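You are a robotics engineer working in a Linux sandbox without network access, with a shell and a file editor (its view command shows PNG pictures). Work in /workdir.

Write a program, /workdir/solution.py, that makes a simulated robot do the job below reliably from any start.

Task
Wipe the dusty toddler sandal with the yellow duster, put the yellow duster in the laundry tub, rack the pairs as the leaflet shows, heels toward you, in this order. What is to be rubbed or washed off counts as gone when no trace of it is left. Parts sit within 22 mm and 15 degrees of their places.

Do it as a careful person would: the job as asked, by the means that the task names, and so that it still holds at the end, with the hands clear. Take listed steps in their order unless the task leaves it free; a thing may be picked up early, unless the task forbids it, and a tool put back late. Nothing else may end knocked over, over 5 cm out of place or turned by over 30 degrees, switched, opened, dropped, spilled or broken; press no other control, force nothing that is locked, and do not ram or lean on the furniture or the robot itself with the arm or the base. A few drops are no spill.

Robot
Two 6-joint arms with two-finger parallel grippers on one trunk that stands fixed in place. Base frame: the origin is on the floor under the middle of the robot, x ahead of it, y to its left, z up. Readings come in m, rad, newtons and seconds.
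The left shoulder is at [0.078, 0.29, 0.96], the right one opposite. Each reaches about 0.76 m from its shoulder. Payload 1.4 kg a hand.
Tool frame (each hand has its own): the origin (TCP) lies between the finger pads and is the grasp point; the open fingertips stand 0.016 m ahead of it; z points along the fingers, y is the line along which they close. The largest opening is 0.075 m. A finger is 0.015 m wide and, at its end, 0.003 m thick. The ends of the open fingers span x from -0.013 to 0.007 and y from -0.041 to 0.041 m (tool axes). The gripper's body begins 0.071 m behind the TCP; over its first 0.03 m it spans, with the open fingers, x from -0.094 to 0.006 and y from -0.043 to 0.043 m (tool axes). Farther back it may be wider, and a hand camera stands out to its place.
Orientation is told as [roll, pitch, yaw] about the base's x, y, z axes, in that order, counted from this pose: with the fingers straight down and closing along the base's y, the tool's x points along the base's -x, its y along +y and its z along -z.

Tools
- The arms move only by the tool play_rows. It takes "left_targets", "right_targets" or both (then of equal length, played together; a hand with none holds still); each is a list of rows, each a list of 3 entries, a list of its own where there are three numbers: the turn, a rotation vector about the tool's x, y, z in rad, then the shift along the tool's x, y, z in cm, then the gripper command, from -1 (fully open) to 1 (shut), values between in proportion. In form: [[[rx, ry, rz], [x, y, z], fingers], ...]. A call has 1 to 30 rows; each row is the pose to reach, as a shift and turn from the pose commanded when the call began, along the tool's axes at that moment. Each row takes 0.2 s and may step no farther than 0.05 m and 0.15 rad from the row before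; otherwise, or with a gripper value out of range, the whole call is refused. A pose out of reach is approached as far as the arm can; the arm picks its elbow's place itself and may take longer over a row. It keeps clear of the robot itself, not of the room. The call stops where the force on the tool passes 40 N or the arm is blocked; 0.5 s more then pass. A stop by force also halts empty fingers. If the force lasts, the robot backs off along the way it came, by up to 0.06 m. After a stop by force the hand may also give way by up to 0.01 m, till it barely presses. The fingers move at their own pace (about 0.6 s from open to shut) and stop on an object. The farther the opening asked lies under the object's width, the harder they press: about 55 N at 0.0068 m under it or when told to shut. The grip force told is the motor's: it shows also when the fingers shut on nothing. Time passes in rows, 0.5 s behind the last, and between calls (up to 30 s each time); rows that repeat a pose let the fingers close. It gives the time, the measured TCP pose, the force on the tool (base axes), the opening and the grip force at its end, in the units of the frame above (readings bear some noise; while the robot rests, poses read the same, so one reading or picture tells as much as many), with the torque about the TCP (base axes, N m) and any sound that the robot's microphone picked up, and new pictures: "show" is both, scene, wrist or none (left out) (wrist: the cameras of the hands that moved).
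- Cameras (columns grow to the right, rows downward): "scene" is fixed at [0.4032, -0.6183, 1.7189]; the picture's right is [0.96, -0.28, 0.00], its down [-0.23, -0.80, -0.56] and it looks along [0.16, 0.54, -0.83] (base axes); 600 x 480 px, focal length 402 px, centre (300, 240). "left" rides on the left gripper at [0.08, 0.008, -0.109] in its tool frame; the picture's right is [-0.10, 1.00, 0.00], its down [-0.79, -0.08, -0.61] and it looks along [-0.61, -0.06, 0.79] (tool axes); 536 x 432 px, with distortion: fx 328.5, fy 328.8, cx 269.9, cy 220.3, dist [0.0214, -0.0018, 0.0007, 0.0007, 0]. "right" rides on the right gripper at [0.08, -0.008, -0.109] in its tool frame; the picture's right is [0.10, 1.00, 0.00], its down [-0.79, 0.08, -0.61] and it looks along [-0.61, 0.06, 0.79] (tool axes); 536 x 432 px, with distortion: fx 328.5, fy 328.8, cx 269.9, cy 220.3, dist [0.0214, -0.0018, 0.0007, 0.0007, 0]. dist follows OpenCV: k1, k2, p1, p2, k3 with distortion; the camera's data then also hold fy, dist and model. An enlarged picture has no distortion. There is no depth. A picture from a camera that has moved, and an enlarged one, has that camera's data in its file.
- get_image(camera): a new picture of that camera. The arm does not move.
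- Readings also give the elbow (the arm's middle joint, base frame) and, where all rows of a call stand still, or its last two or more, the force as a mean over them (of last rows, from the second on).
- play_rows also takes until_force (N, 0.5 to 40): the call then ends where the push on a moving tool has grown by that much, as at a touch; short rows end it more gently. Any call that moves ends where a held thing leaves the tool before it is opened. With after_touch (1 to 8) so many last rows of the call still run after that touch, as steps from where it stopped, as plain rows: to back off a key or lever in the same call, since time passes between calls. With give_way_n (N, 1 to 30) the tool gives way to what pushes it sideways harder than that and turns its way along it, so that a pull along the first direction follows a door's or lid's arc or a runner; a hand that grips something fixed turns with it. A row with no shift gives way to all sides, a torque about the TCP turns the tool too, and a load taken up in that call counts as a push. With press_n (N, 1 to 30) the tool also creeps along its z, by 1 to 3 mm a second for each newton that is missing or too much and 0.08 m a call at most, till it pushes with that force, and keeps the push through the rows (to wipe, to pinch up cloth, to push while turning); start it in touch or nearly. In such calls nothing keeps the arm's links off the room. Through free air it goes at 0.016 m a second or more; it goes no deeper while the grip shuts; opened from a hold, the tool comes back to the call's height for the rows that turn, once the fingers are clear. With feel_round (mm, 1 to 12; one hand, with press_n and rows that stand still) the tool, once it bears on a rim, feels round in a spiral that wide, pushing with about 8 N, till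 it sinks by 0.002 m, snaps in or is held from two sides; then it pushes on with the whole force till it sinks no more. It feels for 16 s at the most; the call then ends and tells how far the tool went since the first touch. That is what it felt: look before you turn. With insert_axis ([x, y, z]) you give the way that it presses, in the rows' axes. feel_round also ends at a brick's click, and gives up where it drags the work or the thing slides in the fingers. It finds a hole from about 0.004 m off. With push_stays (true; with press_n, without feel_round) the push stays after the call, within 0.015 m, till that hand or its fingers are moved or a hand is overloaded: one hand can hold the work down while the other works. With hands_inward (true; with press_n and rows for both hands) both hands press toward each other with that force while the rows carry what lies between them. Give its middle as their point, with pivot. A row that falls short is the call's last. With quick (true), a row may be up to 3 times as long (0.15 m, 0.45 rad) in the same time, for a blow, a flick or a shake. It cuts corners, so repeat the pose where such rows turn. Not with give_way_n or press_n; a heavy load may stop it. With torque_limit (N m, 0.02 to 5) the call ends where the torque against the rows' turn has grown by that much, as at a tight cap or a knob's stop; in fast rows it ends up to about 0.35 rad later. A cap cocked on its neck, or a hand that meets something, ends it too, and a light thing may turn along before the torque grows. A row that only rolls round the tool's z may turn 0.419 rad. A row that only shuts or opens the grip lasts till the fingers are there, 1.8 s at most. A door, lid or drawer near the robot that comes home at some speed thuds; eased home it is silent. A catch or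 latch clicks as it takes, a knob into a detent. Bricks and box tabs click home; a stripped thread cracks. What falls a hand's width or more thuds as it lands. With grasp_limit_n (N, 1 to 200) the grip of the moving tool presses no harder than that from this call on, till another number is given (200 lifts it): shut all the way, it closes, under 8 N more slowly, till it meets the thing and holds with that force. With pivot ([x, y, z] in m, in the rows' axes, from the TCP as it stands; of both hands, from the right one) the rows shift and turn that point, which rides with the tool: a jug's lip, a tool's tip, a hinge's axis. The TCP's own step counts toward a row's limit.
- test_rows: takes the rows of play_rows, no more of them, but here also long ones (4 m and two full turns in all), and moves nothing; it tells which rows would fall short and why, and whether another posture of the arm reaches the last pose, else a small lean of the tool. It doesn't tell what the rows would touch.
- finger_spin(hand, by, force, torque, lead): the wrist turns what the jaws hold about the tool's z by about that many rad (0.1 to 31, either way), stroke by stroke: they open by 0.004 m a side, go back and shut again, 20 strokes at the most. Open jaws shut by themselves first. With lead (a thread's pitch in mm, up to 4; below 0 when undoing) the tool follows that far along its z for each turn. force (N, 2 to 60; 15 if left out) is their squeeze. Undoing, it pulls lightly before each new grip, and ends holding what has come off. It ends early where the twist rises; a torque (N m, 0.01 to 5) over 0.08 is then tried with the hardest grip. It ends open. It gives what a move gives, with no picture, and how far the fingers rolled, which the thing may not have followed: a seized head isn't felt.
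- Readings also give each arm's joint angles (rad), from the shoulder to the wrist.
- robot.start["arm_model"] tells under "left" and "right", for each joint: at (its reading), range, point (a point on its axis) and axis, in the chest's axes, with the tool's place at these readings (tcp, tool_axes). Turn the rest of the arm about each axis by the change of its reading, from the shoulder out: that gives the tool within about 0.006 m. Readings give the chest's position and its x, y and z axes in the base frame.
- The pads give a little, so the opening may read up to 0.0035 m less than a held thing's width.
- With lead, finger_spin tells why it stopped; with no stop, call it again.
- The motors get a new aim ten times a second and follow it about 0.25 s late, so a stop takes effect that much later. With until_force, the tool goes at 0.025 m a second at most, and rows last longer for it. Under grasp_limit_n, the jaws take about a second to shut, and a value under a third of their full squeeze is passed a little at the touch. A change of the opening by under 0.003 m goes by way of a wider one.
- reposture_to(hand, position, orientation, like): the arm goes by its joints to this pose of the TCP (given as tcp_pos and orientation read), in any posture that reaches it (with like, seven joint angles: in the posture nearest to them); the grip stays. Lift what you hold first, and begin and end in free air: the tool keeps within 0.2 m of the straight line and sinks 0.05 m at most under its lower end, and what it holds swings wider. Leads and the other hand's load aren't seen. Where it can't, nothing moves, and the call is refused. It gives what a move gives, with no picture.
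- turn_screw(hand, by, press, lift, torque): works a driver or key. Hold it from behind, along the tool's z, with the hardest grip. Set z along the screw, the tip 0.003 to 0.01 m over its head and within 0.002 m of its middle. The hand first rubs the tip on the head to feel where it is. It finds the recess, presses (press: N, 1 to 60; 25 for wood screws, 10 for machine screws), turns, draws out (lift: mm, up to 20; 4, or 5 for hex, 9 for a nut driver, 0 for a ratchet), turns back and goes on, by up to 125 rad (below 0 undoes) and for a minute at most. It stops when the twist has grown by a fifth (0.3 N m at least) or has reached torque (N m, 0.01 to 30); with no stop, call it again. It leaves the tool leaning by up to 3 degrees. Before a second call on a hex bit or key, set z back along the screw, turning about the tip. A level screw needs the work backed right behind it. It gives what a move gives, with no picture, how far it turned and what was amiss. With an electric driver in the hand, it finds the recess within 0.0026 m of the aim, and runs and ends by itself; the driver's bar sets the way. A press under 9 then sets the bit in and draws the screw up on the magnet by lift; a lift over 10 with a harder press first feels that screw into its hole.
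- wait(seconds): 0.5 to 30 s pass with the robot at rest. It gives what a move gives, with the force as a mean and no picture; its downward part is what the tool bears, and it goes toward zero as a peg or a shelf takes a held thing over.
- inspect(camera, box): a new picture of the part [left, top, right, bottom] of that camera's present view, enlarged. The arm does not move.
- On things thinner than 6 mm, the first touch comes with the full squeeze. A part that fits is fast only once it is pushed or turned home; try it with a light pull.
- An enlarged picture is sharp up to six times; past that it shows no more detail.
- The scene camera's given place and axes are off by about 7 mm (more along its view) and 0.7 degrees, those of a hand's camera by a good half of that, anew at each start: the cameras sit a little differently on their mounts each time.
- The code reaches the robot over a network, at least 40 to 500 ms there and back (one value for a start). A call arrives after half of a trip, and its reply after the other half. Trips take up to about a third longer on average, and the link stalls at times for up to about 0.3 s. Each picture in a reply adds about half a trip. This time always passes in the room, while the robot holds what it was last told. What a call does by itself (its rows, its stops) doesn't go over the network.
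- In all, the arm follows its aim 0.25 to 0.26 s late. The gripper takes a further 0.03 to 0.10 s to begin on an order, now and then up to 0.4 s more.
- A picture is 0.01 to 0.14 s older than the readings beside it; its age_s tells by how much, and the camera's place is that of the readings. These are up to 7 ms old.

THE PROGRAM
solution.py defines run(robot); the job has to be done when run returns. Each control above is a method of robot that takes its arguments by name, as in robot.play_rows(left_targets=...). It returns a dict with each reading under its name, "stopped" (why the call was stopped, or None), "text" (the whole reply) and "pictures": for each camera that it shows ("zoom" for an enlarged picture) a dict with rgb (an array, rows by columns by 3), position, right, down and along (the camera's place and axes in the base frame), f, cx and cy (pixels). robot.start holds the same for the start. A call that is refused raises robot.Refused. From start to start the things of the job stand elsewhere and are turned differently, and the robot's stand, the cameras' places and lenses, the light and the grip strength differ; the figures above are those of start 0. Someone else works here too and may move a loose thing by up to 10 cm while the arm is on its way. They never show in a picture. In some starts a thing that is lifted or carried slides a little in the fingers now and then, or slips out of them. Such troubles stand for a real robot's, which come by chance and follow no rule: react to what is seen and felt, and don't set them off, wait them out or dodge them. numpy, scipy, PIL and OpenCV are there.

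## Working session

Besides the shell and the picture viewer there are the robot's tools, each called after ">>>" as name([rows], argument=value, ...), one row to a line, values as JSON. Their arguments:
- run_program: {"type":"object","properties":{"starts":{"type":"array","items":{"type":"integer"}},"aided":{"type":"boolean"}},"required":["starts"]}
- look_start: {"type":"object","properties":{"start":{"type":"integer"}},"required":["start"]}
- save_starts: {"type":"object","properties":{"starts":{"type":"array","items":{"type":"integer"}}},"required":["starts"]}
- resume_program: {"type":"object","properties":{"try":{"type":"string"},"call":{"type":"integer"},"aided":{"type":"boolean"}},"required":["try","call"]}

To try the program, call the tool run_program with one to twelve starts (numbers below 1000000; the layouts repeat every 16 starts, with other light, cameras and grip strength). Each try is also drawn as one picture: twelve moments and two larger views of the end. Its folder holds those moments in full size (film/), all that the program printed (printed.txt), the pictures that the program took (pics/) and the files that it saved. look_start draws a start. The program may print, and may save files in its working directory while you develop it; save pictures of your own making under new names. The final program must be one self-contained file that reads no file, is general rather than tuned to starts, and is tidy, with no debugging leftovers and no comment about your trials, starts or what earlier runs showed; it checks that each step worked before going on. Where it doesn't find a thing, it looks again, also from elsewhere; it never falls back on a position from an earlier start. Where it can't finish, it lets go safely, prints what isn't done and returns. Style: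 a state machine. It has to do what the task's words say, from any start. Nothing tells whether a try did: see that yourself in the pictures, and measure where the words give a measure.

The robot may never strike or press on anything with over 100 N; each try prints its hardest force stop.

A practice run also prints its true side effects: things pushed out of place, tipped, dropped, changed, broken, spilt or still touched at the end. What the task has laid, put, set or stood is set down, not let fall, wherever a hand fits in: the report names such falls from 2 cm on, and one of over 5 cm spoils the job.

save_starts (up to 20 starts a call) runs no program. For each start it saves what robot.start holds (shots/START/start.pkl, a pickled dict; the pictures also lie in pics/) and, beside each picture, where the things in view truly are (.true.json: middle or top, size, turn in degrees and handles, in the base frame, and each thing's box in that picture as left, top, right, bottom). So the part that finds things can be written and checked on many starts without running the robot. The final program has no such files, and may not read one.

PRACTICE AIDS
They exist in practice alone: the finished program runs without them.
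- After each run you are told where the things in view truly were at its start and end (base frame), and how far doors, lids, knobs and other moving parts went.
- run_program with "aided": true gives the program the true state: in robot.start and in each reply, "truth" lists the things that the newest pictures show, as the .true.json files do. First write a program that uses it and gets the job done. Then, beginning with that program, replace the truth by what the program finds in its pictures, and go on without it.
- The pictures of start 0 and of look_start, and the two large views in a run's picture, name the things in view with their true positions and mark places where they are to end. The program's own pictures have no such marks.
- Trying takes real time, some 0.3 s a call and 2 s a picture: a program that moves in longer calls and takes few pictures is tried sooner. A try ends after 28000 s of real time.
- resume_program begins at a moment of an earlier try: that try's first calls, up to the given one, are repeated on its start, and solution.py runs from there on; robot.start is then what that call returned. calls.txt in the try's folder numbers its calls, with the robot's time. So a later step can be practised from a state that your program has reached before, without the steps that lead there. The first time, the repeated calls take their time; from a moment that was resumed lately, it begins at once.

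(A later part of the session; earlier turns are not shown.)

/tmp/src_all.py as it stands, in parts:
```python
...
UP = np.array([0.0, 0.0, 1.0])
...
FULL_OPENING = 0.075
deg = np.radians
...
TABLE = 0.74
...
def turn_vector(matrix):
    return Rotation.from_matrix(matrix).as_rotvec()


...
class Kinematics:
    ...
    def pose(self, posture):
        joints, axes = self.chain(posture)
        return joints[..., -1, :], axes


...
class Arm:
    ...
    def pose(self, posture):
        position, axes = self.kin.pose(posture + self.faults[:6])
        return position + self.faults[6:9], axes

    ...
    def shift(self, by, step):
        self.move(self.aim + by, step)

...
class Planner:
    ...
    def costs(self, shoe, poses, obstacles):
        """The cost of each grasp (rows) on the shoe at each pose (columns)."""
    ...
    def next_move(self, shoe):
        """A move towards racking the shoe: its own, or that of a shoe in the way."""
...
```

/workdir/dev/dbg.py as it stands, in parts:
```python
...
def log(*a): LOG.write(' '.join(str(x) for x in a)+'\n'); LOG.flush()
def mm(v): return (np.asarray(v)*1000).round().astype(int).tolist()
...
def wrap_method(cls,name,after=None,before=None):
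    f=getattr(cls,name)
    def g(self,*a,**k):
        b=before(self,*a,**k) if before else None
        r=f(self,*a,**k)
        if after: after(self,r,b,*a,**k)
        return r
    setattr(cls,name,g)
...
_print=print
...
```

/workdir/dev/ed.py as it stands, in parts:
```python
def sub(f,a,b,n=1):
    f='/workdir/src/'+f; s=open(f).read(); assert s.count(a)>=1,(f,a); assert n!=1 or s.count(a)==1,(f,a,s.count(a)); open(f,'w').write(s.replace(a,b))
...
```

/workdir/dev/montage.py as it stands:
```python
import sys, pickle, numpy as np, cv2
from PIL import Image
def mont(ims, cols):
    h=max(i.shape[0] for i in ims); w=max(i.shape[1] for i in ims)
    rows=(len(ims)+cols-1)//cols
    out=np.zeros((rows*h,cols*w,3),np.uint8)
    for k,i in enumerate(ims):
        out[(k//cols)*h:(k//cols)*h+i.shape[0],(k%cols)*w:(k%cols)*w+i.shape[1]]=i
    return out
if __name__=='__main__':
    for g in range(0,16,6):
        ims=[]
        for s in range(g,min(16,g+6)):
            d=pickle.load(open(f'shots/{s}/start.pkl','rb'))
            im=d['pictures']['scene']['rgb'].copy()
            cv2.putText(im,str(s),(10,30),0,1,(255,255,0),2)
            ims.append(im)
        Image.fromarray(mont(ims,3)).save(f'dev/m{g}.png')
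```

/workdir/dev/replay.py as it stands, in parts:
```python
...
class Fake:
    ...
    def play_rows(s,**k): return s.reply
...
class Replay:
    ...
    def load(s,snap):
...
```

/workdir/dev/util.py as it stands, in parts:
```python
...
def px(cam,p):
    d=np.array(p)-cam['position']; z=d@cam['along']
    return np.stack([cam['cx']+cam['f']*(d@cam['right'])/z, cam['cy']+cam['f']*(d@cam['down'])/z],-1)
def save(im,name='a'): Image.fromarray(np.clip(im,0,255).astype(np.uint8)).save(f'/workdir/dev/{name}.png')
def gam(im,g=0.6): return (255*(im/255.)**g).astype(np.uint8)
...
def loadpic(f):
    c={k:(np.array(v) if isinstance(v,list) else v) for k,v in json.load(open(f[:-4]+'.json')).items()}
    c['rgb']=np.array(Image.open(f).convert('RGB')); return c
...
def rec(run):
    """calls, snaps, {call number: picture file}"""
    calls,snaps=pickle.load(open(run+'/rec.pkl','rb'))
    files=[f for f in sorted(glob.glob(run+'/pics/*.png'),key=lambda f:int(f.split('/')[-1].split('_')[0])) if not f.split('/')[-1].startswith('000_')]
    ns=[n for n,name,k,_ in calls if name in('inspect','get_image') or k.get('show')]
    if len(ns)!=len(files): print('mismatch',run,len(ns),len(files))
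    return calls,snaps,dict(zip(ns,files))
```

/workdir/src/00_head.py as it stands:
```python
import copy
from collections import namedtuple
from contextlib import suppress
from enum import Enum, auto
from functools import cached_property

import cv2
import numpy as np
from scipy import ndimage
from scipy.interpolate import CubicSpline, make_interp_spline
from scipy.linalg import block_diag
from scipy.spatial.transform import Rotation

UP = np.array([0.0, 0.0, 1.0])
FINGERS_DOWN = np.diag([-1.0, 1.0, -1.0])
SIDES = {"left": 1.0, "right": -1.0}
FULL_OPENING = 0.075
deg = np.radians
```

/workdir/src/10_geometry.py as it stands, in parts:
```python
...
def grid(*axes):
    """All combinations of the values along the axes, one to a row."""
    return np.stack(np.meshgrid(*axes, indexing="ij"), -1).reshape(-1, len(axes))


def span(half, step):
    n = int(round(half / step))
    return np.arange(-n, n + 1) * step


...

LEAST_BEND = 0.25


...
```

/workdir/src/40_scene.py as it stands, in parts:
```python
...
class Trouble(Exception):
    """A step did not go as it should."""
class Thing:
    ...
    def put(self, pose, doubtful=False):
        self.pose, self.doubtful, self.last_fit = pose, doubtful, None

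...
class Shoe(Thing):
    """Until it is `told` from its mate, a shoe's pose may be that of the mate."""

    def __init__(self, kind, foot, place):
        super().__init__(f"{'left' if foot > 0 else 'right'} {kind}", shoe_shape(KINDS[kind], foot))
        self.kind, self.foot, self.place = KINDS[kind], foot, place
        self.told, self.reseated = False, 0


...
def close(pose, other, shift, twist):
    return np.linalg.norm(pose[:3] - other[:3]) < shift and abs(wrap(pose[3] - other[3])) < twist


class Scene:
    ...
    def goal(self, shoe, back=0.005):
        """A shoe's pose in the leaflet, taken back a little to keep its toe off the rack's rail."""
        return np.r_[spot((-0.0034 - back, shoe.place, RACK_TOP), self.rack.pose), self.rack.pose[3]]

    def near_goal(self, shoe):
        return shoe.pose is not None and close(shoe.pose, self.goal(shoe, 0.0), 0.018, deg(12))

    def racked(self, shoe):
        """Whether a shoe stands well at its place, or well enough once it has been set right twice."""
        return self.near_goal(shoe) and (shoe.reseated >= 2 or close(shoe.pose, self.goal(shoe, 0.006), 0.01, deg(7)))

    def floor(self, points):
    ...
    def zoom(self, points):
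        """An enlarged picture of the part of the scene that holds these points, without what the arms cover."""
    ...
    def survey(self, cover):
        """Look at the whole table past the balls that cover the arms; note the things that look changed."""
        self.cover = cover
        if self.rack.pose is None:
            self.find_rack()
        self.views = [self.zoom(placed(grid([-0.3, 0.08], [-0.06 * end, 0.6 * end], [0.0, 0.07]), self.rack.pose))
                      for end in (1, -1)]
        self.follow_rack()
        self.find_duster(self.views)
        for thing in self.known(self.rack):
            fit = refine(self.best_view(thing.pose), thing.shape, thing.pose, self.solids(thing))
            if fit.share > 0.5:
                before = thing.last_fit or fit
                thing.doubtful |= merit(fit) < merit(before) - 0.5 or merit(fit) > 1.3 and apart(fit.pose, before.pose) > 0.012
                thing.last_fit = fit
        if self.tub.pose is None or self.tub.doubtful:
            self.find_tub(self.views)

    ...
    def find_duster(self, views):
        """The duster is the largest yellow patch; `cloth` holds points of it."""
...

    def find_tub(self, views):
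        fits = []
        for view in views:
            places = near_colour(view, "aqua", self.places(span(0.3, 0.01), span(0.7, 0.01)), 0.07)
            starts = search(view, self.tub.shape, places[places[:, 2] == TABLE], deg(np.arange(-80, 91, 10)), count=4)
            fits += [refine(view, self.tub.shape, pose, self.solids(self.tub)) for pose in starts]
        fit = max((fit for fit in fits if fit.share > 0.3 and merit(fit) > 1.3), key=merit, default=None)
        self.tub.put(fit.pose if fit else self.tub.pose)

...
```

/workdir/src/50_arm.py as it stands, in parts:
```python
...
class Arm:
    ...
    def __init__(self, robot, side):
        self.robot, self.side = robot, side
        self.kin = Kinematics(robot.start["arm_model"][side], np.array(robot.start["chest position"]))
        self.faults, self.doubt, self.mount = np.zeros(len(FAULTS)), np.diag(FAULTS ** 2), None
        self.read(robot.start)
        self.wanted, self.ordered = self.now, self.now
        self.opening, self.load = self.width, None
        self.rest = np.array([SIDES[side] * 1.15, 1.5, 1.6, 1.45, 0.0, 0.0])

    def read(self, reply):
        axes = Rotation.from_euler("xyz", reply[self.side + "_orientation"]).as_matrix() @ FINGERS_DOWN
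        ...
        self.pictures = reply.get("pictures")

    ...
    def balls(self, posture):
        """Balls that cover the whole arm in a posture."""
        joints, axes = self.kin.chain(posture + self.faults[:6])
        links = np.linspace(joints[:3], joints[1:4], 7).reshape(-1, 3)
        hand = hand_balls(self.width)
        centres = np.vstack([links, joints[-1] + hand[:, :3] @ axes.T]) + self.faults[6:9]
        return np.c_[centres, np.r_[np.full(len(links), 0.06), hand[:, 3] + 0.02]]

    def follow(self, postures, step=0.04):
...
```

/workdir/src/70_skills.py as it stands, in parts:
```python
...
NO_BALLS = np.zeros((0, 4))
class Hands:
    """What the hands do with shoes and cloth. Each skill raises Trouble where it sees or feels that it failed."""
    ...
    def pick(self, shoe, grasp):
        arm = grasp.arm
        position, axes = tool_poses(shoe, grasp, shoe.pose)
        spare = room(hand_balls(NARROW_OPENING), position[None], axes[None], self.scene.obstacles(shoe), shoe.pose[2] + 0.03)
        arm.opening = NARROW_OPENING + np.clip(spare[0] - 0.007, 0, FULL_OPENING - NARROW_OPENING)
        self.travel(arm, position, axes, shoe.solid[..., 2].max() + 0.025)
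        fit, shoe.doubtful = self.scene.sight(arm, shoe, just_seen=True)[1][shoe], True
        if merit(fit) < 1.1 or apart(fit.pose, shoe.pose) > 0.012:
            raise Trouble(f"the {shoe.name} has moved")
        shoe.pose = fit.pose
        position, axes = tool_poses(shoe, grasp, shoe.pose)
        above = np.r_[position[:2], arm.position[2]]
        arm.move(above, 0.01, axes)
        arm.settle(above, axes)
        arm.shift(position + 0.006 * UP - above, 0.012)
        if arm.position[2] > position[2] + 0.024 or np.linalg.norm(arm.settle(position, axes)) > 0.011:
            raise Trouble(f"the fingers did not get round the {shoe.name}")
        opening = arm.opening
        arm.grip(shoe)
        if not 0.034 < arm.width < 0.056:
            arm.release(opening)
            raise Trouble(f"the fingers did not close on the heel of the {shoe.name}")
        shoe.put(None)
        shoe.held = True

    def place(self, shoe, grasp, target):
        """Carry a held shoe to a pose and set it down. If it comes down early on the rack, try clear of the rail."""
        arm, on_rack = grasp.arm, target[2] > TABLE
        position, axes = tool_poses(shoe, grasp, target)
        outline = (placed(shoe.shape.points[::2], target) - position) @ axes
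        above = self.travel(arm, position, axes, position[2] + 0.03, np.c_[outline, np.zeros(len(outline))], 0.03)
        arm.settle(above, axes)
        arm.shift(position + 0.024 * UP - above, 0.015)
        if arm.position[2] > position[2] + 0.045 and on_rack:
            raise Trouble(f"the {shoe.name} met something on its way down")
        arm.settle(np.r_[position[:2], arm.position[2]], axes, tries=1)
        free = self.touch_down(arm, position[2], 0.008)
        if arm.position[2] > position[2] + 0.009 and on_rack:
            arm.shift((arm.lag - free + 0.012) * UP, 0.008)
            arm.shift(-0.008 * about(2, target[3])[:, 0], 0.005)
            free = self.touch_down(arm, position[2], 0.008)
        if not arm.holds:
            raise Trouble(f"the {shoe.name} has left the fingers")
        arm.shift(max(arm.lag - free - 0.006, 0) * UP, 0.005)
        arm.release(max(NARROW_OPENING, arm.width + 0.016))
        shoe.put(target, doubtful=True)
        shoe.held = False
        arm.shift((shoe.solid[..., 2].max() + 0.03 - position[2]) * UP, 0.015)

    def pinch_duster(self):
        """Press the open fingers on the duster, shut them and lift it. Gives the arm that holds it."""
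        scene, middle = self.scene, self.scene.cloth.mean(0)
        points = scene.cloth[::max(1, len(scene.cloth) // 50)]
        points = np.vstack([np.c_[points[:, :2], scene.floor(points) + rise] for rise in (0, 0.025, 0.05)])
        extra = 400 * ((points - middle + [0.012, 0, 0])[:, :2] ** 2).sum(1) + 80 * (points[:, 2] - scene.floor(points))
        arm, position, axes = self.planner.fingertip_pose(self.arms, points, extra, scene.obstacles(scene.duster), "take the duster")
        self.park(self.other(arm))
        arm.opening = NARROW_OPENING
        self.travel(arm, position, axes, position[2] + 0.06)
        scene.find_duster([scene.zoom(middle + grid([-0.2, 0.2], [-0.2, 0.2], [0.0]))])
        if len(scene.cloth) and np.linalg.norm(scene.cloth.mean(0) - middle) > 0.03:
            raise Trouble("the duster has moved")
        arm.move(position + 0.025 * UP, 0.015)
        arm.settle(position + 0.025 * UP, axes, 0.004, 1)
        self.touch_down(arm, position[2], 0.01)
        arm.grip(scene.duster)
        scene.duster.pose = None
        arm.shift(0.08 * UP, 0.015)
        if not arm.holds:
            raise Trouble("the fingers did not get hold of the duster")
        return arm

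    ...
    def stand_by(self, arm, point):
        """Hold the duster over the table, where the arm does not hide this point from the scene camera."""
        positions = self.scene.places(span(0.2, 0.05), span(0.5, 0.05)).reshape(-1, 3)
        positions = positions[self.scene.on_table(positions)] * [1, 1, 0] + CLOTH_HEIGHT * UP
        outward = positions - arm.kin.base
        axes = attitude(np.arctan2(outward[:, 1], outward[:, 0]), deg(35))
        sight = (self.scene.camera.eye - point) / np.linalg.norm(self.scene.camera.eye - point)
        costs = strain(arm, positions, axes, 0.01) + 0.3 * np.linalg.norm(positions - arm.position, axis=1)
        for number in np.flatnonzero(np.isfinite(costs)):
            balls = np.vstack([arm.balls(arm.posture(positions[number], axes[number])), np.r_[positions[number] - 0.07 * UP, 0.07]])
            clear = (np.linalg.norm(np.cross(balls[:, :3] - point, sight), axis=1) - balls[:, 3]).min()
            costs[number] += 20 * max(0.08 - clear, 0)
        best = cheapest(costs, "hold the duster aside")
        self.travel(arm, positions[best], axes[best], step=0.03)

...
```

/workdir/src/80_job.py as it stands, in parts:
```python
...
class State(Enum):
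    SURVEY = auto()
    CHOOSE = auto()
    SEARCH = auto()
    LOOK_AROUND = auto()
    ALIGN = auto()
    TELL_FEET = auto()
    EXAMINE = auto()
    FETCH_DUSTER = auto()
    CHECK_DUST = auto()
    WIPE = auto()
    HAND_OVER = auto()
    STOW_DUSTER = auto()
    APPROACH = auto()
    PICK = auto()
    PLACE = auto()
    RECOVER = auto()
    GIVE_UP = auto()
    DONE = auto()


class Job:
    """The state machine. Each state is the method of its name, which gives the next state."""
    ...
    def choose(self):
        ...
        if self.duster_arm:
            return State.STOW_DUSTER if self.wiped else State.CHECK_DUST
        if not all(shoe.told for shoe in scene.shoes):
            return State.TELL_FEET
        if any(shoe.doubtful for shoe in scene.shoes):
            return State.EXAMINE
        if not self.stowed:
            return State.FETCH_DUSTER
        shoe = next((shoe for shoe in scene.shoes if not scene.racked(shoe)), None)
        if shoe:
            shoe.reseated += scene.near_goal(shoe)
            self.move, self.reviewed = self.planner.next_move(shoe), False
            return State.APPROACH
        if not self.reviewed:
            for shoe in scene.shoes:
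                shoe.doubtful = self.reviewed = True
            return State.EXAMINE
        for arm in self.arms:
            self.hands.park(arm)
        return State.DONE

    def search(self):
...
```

View /workdir/dev/a.png

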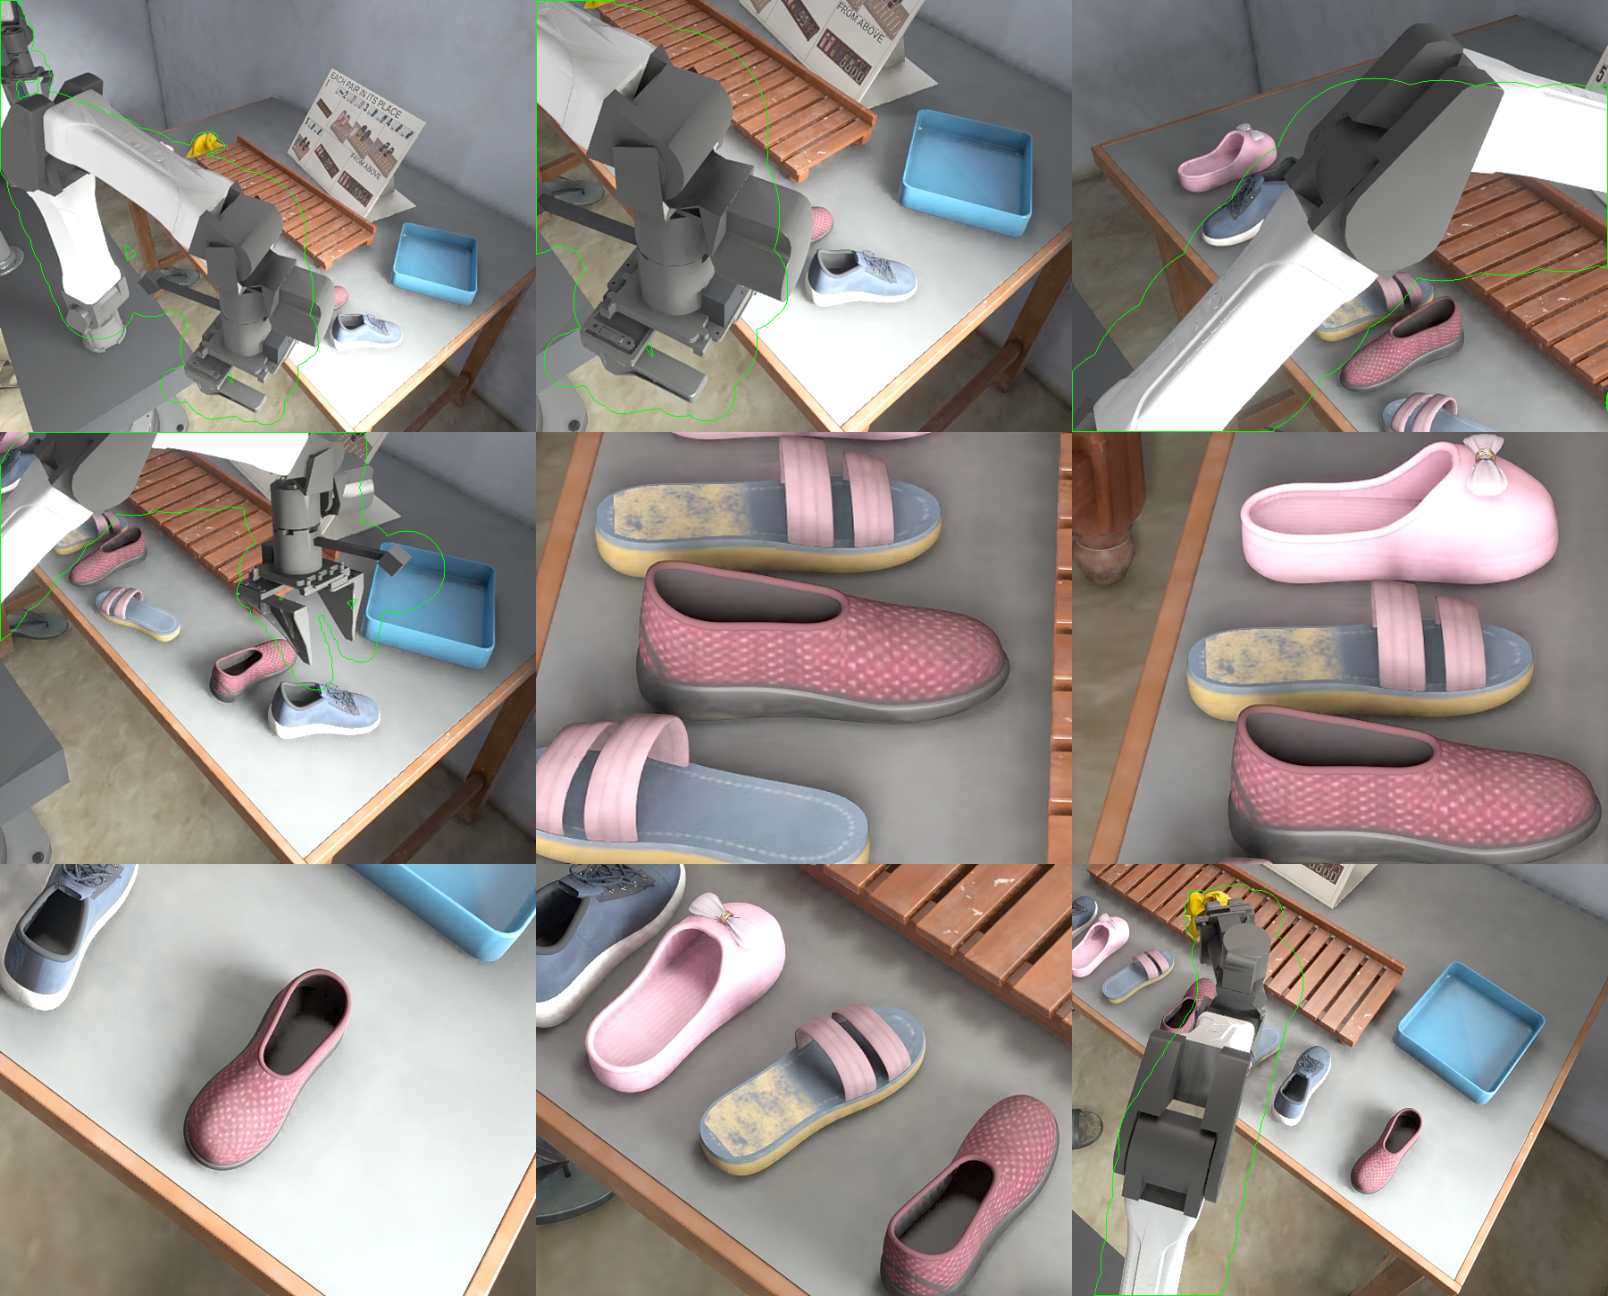

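```bash
cd /workdir && cat > /tmp/e.py <<'E'
exec(open('/workdir/dev/ed.py').read())
sub('10_geometry.py','''LEAST_BEND = 0.25
''','''def clearance(eye, points, balls):
    """By how much the lines of sight to the points miss all of the balls (x, y, z, radius)."""
    rays = (points - eye) / np.linalg.norm(points - eye, axis=-1, keepdims=True)
    return (np.linalg.norm(np.cross(balls[:, None, :3] - eye, rays), axis=2) - balls[:, 3:]).min(0, initial=1.0)


LEAST_BEND = 0.25
''')
sub('50_arm.py','''        self.rest = np.array([SIDES[side] * 1.15, 1.5, 1.6, 1.45, 0.0, 0.0])
''','''        self.rest = self.resting_posture(np.array(robot.start["pictures"]["scene"]["position"]))

    def resting_posture(self, eye):
        """A posture beside the robot, swung and folded back until the arm does not hide the table from this eye."""
        table = grid(np.arange(0.38, 0.86, 0.04), span(0.6, 0.04), [TABLE])
        postures = np.linspace([1.15, 1.5, 1.6, 1.45, 0, 0], [1.7, 1.75, 2.0, 1.3, 0, 0], 6) * [SIDES[self.side], 1, 1, 1, 1, 1]
        return min(postures, key=lambda posture: (clearance(eye, table, self.balls(posture)) < 0).sum())
''')
sub('50_arm.py','''        return np.c_[centres, np.r_[np.full(len(links), 0.06), hand[:, 3] + 0.02]]
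''','''        return np.c_[centres, np.r_[np.linspace([0.06, 0.09, 0.08], [0.08, 0.08, 0.1], 7).ravel(), hand[:, 3] + 0.02]]
''')
sub('70_skills.py','''        sight = (self.scene.camera.eye - point) / np.linalg.norm(self.scene.camera.eye - point)
''','')
sub('70_skills.py','''            clear = (np.linalg.norm(np.cross(balls[:, :3] - point, sight), axis=1) - balls[:, 3]).min()
            costs[number] += 20 * max(0.08 - clear, 0)
''','''            costs[number] += 20 * max(0.08 - clearance(self.scene.camera.eye, point[None], balls)[0], 0)
''')
sub('70_skills.py','''        scene.find_duster([scene.zoom(middle + grid([-0.2, 0.2], [-0.2, 0.2], [0.0]))])
        if len(scene.cloth) and np.linalg.norm(scene.cloth.mean(0) - middle) > 0.03:
            raise Trouble("the duster has moved")
''','''        scene.confirm_duster()
''')
sub('70_skills.py','''        scene.duster.pose = None
        arm.shift''','''        scene.forget_duster()
        arm.shift''')
sub('40_scene.py','''        self.find_duster(self.views)
''','''        if (clearance(self.camera.eye, self.cloth, cover) > 0).all():
            self.find_duster(self.views)
''')
sub('40_scene.py','''    def find_tub(self, views):''','''    def forget_duster(self):
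        self.find_duster([])

    def confirm_duster(self):
        """Make sure that what shows of the duster past the arms lies where the duster was."""
        before = self.cloth
        self.find_duster([self.zoom(before.mean(0) + grid([-0.2, 0.2], [-0.2, 0.2], [0.0]))])
        if (KDTree(before).query(self.cloth)[0] > 0.02).sum() > 0.25 * len(self.cloth):
            raise Trouble("the duster has moved")

    def find_tub(self, views):''')
sub('00_head.py','from scipy.spatial.transform','from scipy.spatial import KDTree\nfrom scipy.spatial.transform')
sub('80_job.py','''            scene.duster.pose = None
''','''            scene.forget_duster()
''')
E
python3 /tmp/e.py; cat dev/wipes.py; grep -h "dust \[" runs/025_start*/log.txt | head -60
```

```text
import sys,glob,pickle; sys.path.insert(0,'/workdir/dev')
from util import *
ims=[]; rows=[]
for r in sorted(glob.glob(sys.argv[1])):
    calls,snaps,F=rec(r); W=[i for i,s in enumerate(snaps) if s['tag']=='WIPE']; row=[]
    def tv(n,pose):
        c=loadpic(F[n]); return gam(topview(c,pose,np.degrees(pose[3])-90,.755,L=.085,W=.04,res=.0005),.8)
    for i in W[:5]:
        nxt=[s for s in snaps[i+1:] if s['tag'] in('SURVEY','RECOVER')][0]; aft=[s for s in snaps[i+1:] if s['tag']=='CHOOSE'][0]
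        if i==W[0]:
            p=snaps[i]['poses']['left sandal']; Z=[n for n,name,k,_ in calls if name=='inspect' and n<=snaps[i]['n']]
            row.append(tv(max(Z,key=lambda n:(lambda c:c['f']*(np.abs(px(c,p[:3])/[600,480]-.5).max()<.4))(loadpic(F[n]))),p))
        if nxt['tag']=='SURVEY': row.append(tv(nxt['n'],aft['poses']['left sandal']))
    ims+=row+[np.zeros((340,10,3),np.uint8)]
lines=[np.hstack(ims[i:i+13]) for i in range(0,len(ims),13)]; w=max(l.shape[1] for l in lines)
save(np.vstack([np.pad(l,((0,4),(0,w-l.shape[1]),(0,0))) for l in lines]))
   dust [0.4793 0.463 ] 2.2654834813606404 1.0 true[515, 106, 740] 9 tilt0 d[-9, -19] 0
   dust [-0.0185  0.3021] 2.3472998545547243 1.0000000000000002 true[515, 106, 740] 9 tilt0 d[-9, -19] 0
   dust [-0.0193 -0.0019] 2.342180655061815 0.9999999999999999 true[515, 106, 740] 9 tilt0 d[-9, -19] 0
   dust [-0.0143  0.0028] 2.3399409827669944 1.0 true[515, 106, 740] 9 tilt0 d[-9, -19] 0
   dust [0.3926 0.3524] 2.247713267329031 1.0 true[520, 118, 740] -11 tilt0 d[15, 6] -0
   dust [0.2367 0.0039] 2.251596299739765 1.0 true[520, 118, 740] -11 tilt0 d[15, 7] -0
   dust [0.0026 0.0032] 2.3489821319636333 0.9999999999999998 true[521, 118, 740] -11 tilt0 d[15, 7] 0
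   dust [0.0032 0.004 ] 2.343892060373459 1.0 true[521, 118, 740] -11 tilt0 d[15, 7] 0
   dust [0.4133 0.3711] 2.1944977675059807 0.9999999999999998 true[516, 97, 740] -10 tilt0 d[13, 13] -1
   dust [-0.0073  0.2162] 2.222924155291721 1.0 true[517, 97, 740] -10 tilt0 d[12, 13] -0
   dust [-0.0074 -0.0044] 2.284751501550862 1.0000000000000002 true[517, 97, 740] -10 tilt0 d[13, 13] -0
   dust [-0.0065 -0.0024] 2.302735491303671 0.9999999999999999 true[519, 97, 740] -10 tilt0 d[12, 13] -0
   dust [0.3617 0.341 ] 2.343719067174328 1.0000000000000002 true[469, 52, 740] 5 tilt0 d[6, 1] -0
   dust [0.001  0.0139] 2.4478468382950416 1.0 true[467, 52, 740] 5 tilt0 d[5, 2] 1
   dust [0.0001 0.0126] 2.485859444384147 1.0 true[463, 52, 740] 6 tilt0 d[5, 1] 0
   dust [0.4823 0.4447] 2.250125214113863 0.9999999999999999 true[528, 122, 740] -12 tilt0 d[-15, 4] -0
   dust [-0.0046  0.2863] 2.3059452394809785 1.0 true[528, 122, 740] -12 tilt0 d[-15, 5] -0
   dust [-0.0065 -0.0002] 2.311660430949412 1.0 true[528, 122, 740] -12 tilt0 d[-15, 5] -0
   dust [-0.0027  0.0022] 2.2972554454865826 0.9999999999999999 true[528, 122, 740] -12 tilt0 d[-15, 4] -0
   dust [0.467  0.4356] 2.260414884119754 0.9999999999999999 true[488, 85, 740] -1 tilt0 d[9, 1] -0
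   dust [-0.0088  0.2779] 2.311381961993673 0.9999999999999998 true[487, 85, 740] -1 tilt0 d[9, 1] -1
   dust [-0.0076 -0.0053] 2.3195720376692632 1.0 true[487, 85, 740] -1 tilt0 d[9, 1] -1
   dust [-0.0067 -0.0049] 2.3366379784229023 1.0 true[487, 85, 740] -1 tilt0 d[9, 1] -1
   dust [0.4154 0.3632] 2.3644496068088183 0.9999999999999999 true[527, 118, 740] 5 tilt0 d[8, 2] -0
   dust [-0.0084  0.0032] 2.489211365012853 0.9999999999999999 true[527, 118, 740] 5 tilt0 d[8, 2] 0
   dust [-0.0092  0.0029] 2.457202439213587 0.9999999999999998 true[527, 118, 740] 5 tilt0 d[8, 2] 0
   dust [0.4918 0.4447] 2.4443648795967268 1.0 true[521, 126, 740] -7 tilt0 d[-8, 12] -1
   dust [-0.0108 -0.0132] 2.526353613156645 1.0 true[521, 126, 740] -7 tilt0 d[-8, 12] -1
   dust [-0.0115 -0.0117] 2.5210706955075453 1.0000000000000002 true[521, 126, 740] -7 tilt0 d[-8, 12] -1
```

```bash
cd /workdir && cat > dev/final.py <<'E'
# final.py 'runs/NNN_*' : sandal at its last hand look + tub at the last survey  (needs rec.pkl)
import sys,glob,pickle; sys.path.insert(0,'/workdir/dev')
from util import *
A=[];B=[]
for r in sorted(glob.glob(sys.argv[1])):
    calls,snaps,F=rec(r)
    S=[s for s in snaps if isinstance(s['tag'],tuple) and s['tag'][2]=='left sandal']
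    if snaps[-1]['poses']['left sandal'][2]<.76: continue
    s=S[-1]; c=loadpic(F[s['n']+1]); im=gam(c['rgb'],.8); u=px(c,s['poses']['left sandal'][:3]+[-.03,0,.015]).astype(int)
    u=np.clip(u,[100,110],[436,322]); A.append(cv2.resize(im[u[1]-110:u[1]+110,u[0]-100:u[0]+100],(300,330),interpolation=cv2.INTER_CUBIC))
    cv2.putText(A[-1],r.split('start')[1],(5,20),0,.7,(0,255,0),2)
    p=snaps[-1]['poses']['tub'][:3]; Z=[n for n,name,k,_ in calls if name=='inspect']
    i=[s['n'] for s in snaps if s['tag']=='SURVEY' ]; st=[s['n'] for s in snaps if s['tag']=='STOW_DUSTER'][-1]
    n=[x for x in i if x>st][0]+2; c=loadpic(F[n]); u=px(c,p+[0,0,.02]).astype(int); h=int(.15*c['f']/np.linalg.norm(p-c['position']))
    im=np.pad(gam(c['rgb'],.8),((h,h),(h,h),(0,0))); B.append(cv2.resize(im[u[1]:u[1]+2*h,u[0]:u[0]+2*h],(300,300),interpolation=cv2.INTER_CUBIC))
T=[np.vstack(x) for x in zip(A,B)]
while len(T)%6: T.append(T[0]*0)
save(np.vstack([np.hstack(T[i:i+6]) for i in range(0,len(T),6)]))
E
python3 dev/final.py 'runs/025_*'
```

```text
(no output)
```

View /workdir/dev/a.png

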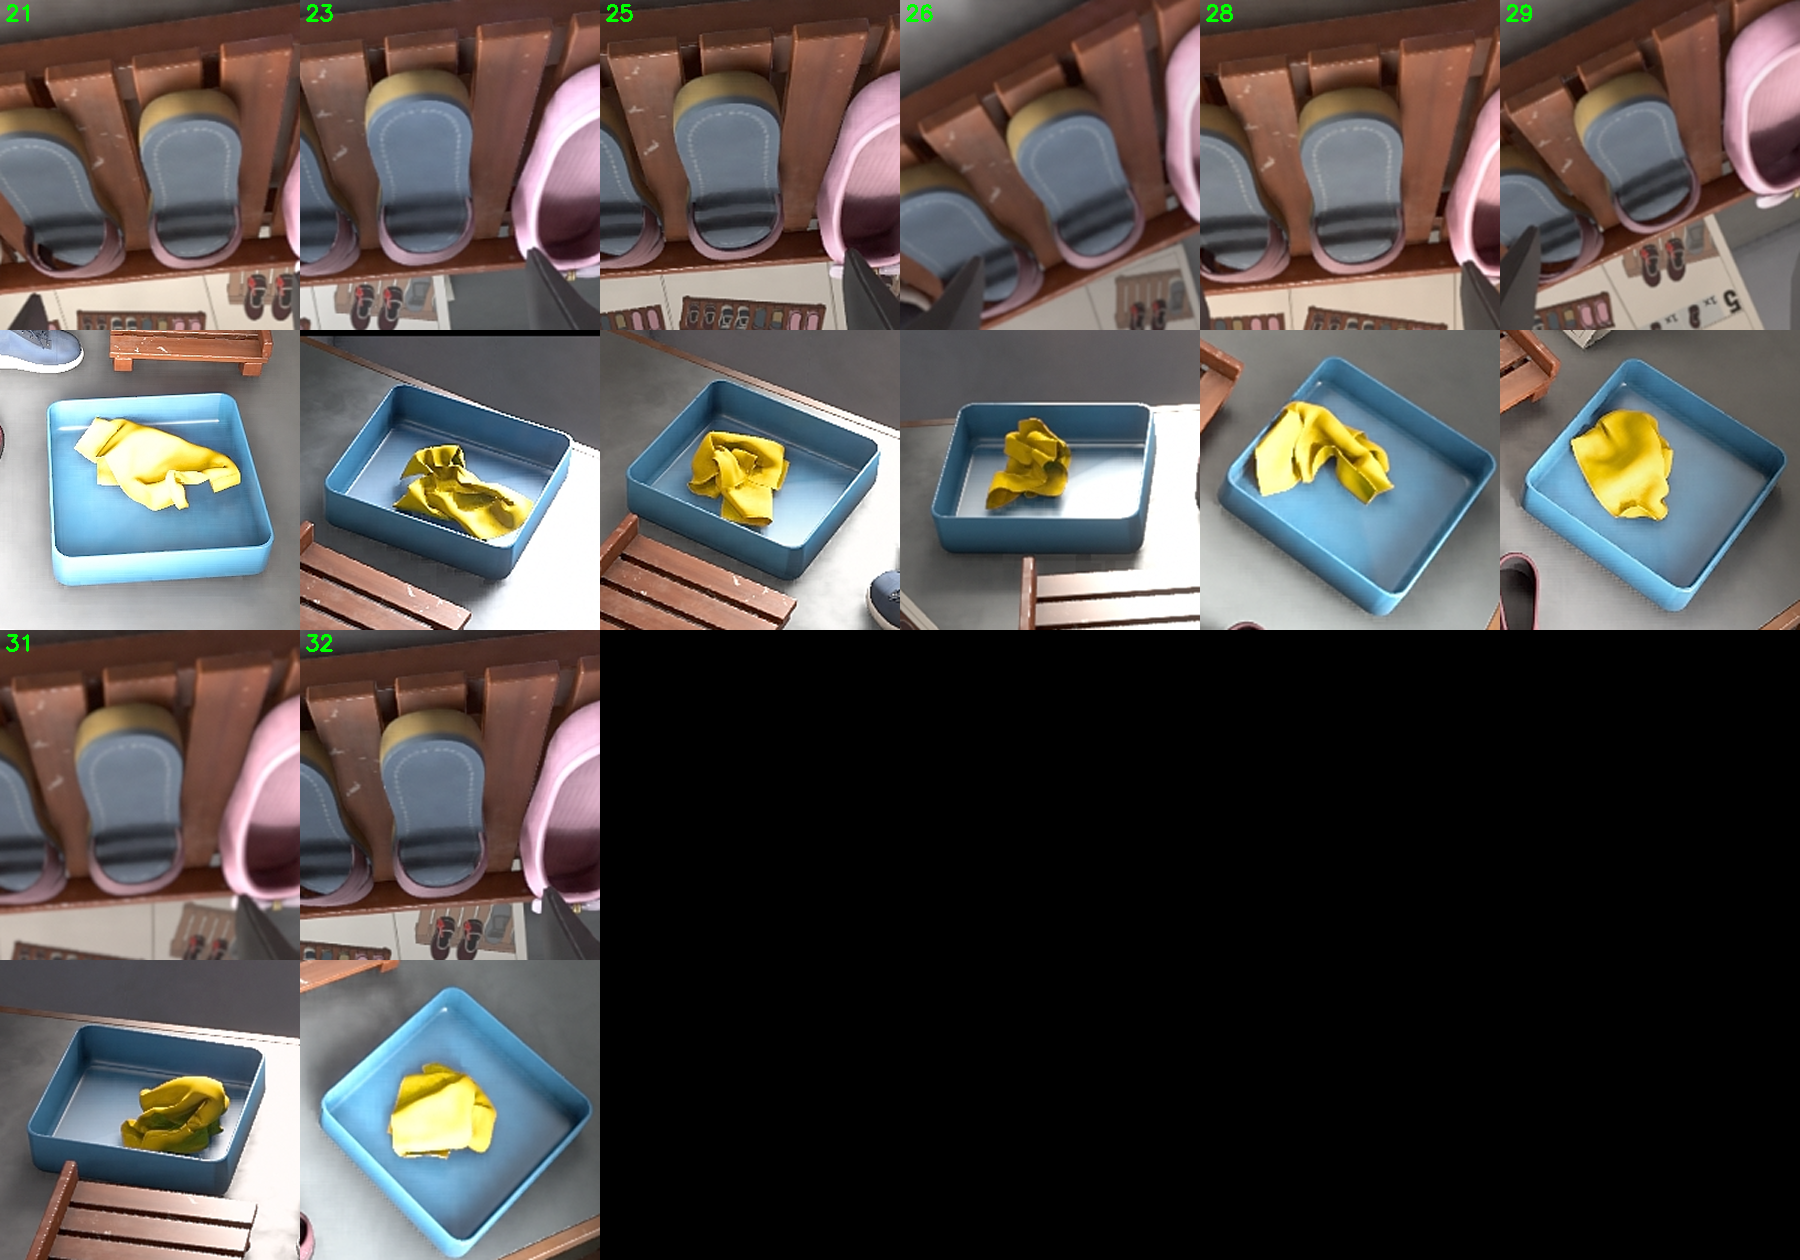

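View /workdir/runs/025_start28/film.png

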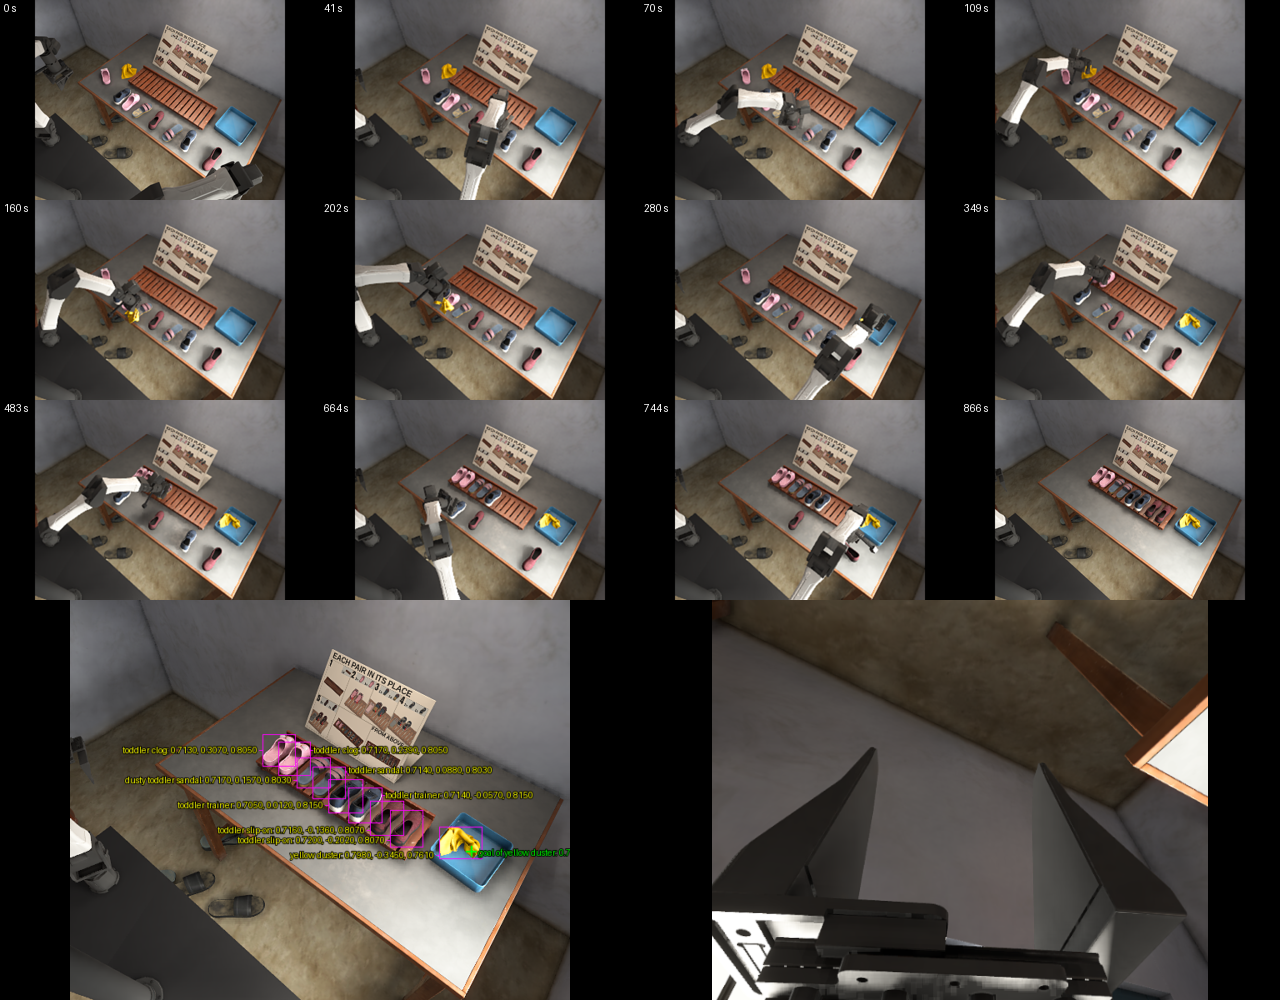

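```bash
cd /workdir && python3 dev/places.py 'runs/025_*' | tail -25; grep -h -B1 -A3 '!!' runs/025_start{28,29,23,32,26}/log.txt | cut -c1-160 | head -70
```

```text
start20 
start21 cl+1(-8,8,0) cl-1(-10,8,-1) sa+1(-1,5,-1) [-1] sa+0(-3,3,-1) tr+1(-2,-2,-2) [-1] tr-4(-7,7,2) sl-2(1,5,2) sl-1(-3,4,1)
start23 cl+2(-3,-1,0) [-5] cl-2(0,1,0) sa+2(-4,-3,1) sa-1(-2,-2,2) tr+3(-4,-1,1) [+1] tr+5(-1,4,-1) sl-3(-6,2,0) sl-1(-2,5,0)
start24 
start25 cl+3(1,-9,0) [-2] cl-3(2,-3,2) sa+2(-3,-4,2) sa+0(-3,-4,1) tr+3(-3,-7,0) [-1] tr-1(-4,-2,-3) [+11] sl+0(-3,-1,1) sl+0(-1,1,-3) cl+0(-5,1,2)
start26 cl+5(-1,0,-2) [-1] cl-1(-3,2,-1) sa+0(-4,-1,-1) sa-4(-3,-2,-2) tr+3(-5,-4,1) [+0] tr-11(-1,6,5) [-4] sl-2(-2,0,0) [+0] sl-1(-4,1,-1)
start27 
start28 cl+1(-5,2,1) cl-1(-1,4,0) sa+0(-1,-1,0) [+2] sa+0(-4,0,-1) [+27] tr+0(-13,0,0) [+0] tr+0(-4,1,-1) [+0] sl+2(-2,-1,-1) sl-1(2,3,-1)
start29 cl-2(-1,-6,1) cl+0(-5,-1,1) sa+1(-7,-4,1) sa-1(-2,-5,1) tr+4(-1,-1,2) [+2] tr-3(-6,1,-1) [-1] sl+0(-2,0,1) [+1] sl-4(-6,1,0)
start31 cl+2(0,-4,2) cl+7(-4,-4,1) sa+2(-4,-6,2) sa-3(-3,-5,0) tr+3(1,1,1) [+1] tr-3(-1,2,0) [-4] sl+1(-1,1,1) sl+0(-5,1,-2)
start32 cl+0(-6,-1,1) cl+0(-4,-2,0) sa+0(-5,-2,1) [+2] sa-1(-4,-1,0) tr+5(-4,0,2) [+1] tr-1(2,2,1) [+14] sl+1(-4,-4,-3) sl-2(-6,1,0)
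start33 
touch,dx,dy,yaw,est dx,dy mean [ 0.  -3.1 -0.2  0.2  2.4 -0.6] sd [2.7 2.7 3.5 1.4 2.7 2.6] min [-11 -13  -9  -3  -7  -6] max [7 2 8 5 8 4]
   STOP 280 stopped in row 4 (right hand): the held thing left the tool; the commanded pose is now the measured one
!! PLACE: the right hand was stopped: stopped in row 4 (right hand): the held thing left the tool; the commanded pose is now the measured one
280 t512 RECOVER 
   grip#281 right left trainer w0.0000 at[478, -220, 852]
282 t517 SURVEY 
--
485 t860 CHOOSE 
!! Done.
end calls 486 sim 866 real 2360 cpu 133 rss 361
--
   STOP 355 stopped in row 6 (right hand): the held thing left the tool; the commanded pose is now the measured one
!! PLACE: the right hand was stopped: stopped in row 6 (right hand): the held thing left the tool; the commanded pose is now the measured one
355 t619 RECOVER 
   grip#356 right left slip-on w0.0000 at[500, -446, 870]
357 t624 SURVEY 
--
454 t782 CHOOSE 
!! Done.
end calls 455 sim 788 real 2179 cpu 133 rss 344
--
   STOP 154 stopped in row 8 (left hand): the held thing left the tool; the commanded pose is now the measured one
!! PLACE: the left hand was stopped: stopped in row 8 (left hand): the held thing left the tool; the commanded pose is now the measured one
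154 t334 RECOVER 
   grip#155 left left clog w0.0000 at[692, 310, 835]
156 t339 SURVEY 
--
421 t810 CHOOSE 
!! Done.
end calls 422 sim 817 real 2202 cpu 123 rss 352
--
   STOP 130 stopped in row 8 (left hand): the held thing left the tool; the commanded pose is now the measured one
!! PLACE: the left hand was stopped: stopped in row 8 (left hand): the held thing left the tool; the commanded pose is now the measured one
130 t260 RECOVER 
   grip#131 left left clog w0.0001 at[665, 312, 837]
132 t265 SURVEY 
--
448 t772 CHOOSE 
!! Done.
end calls 449 sim 777 real 2016 cpu 130 rss 353
--
     left clog moved[-32, 1] -11 true[438, 176, 740] -10 tilt0 d[34, -6] -6
!! PICK: the left clog has moved
122 t230 RECOVER 
124 t235 SURVEY 
126 t235 CHOOSE 
--
456 t728 CHOOSE 
!! Done.
end calls 457 sim 733 real 2015 cpu 140 rss 360
```

```bash
cd /workdir
cat > /tmp/e.py <<'E'
exec(open('/workdir/dev/ed.py').read())
sub('40_scene.py','''    """Until it is `told` from its mate, a shoe's pose may be that of the mate."""
''','''    """Until it is `told` from its mate, a shoe's pose may be that of the mate.

    It is `set_down` if a hand left it where it is, and `passed` once the job has gone on to the next shoe.
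    """
''')
sub('40_scene.py','''        self.told, self.reseated = False, 0
''','''        self.told, self.set_down, self.passed, self.reseated = False, False, False, 0
''')
sub('40_scene.py','''        """Whether a shoe stands well at its place, or well enough once it has been set right twice."""
        return self.near_goal(shoe) and (shoe.reseated >= 2 or close(shoe.pose, self.goal(shoe, 0.006), 0.01, deg(7)))
''','''        """Whether a shoe has been set down well at its place, or stands well enough to be left alone by now."""
        return self.near_goal(shoe) and (shoe.passed or shoe.reseated >= 2
                                         or shoe.set_down and close(shoe.pose, self.goal(shoe, 0.004), 0.011, deg(7)))
''')
sub('70_skills.py','''        shoe.put(None)
        shoe.held = True
''','''        shoe.put(None)
        shoe.held, shoe.set_down, shoe.passed = True, False, False
''')
sub('70_skills.py','''        shoe.held = False
''','''        shoe.held, shoe.set_down = False, True
''')
sub('80_job.py','''        shoe = next((shoe for shoe in scene.shoes if not scene.racked(shoe)), None)
        if shoe:
            shoe.reseated += scene.near_goal(shoe)
            self.move, self.reviewed = self.planner.next_move(shoe), False
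            return State.APPROACH
''','''        for shoe in scene.shoes:
            shoe.passed = scene.racked(shoe)
            if not shoe.passed:
                shoe.reseated += scene.near_goal(shoe)
                self.move, self.reviewed = self.planner.next_move(shoe), False
                return State.APPROACH
''')
E
python3 /tmp/e.py; cat dev/x_skipduster.py; cat > dev/x_drop.py <<'E'

# deliberate drops during carries (practice only)
RNG=np.random.default_rng(int(time.time()*1000)%100000); ARMED=[False]; DROPS={}
_travel=Hands.travel
def travel(self,arm,position,axes,lowest=0.0,load=NO_BALLS,step=0.04):
    if len(load) and not DROPS.get(arm.load.name) and RNG.random()<0.75:
        _follow=arm.follow
        def follow(postures,step=0.04):
            if len(postures)!=41: return _follow(postures,step)
            k=RNG.integers(4,38); _play=arm.play
            def play(orders,**o):
                (start,sa),(positions,axes)=arm.kin.pose(arm.ordered),arm.kin.pose(orders)
                turns,shifts=turn_vector(sa.T@axes),100*(positions-start)@sa
                op=float(np.clip(1-2*(arm.width+.014)/FULL_OPENING,-1,1))
                rows=[[b.tolist(),s.tolist(),1.0 if i<len(turns)-2 else op] for i,(b,s) in enumerate(zip(turns,shifts))]
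                r=arm.robot.play_rows(**{arm.side+'_targets':rows}); arm.read(r); arm.ordered=orders[-1] if not r['stopped'] else arm.now
            arm.play=play
            try: _follow(postures[:k+3],step)
            finally: del arm.play
            DROPS[arm.load.name]=True; log('   DROP',arm.robot.n,arm.load.name,mm(arm.position))
            arm.opening=min(arm.width+.005,.075); arm.shift(.03*UP,.015); name=arm.load.name; arm.load.held=False; arm.load=None
            raise Trouble('test drop '+name)
        arm.follow=follow
        try: return _travel(self,arm,position,axes,lowest,load,step)
        finally: del arm.follow
    return _travel(self,arm,position,axes,lowest,load,step)
Hands.travel=travel
Job.MOST_SETBACKS=22
_la=Job.look_around
def look_around(job):
    try: return _la(job)
    except Trouble as t: print(t); return State.DONE
Job.look_around=look_around
def print(*a):
    log('!!',*a)
    if 'test drop' not in str(a): _print(*a)
def tilts(sc,r,b,cover):
    T=[(t['name'],t['tilt'],mm(t['centre'])) for t in sc.robot.truth or [] if t.get('tilt',0)>3 and 'toddler' in t['name']]
    if T: log('   TILT',T)
wrap_method(Scene,'survey',tilts)
E
dev/build.sh dbg dev/x_skipduster.py dev/x_drop.py
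```

```text
def setup(job):
    job.clean_looks=2; job.stowed=True
    job.note_duster=lambda: None
1905 solution.py
```

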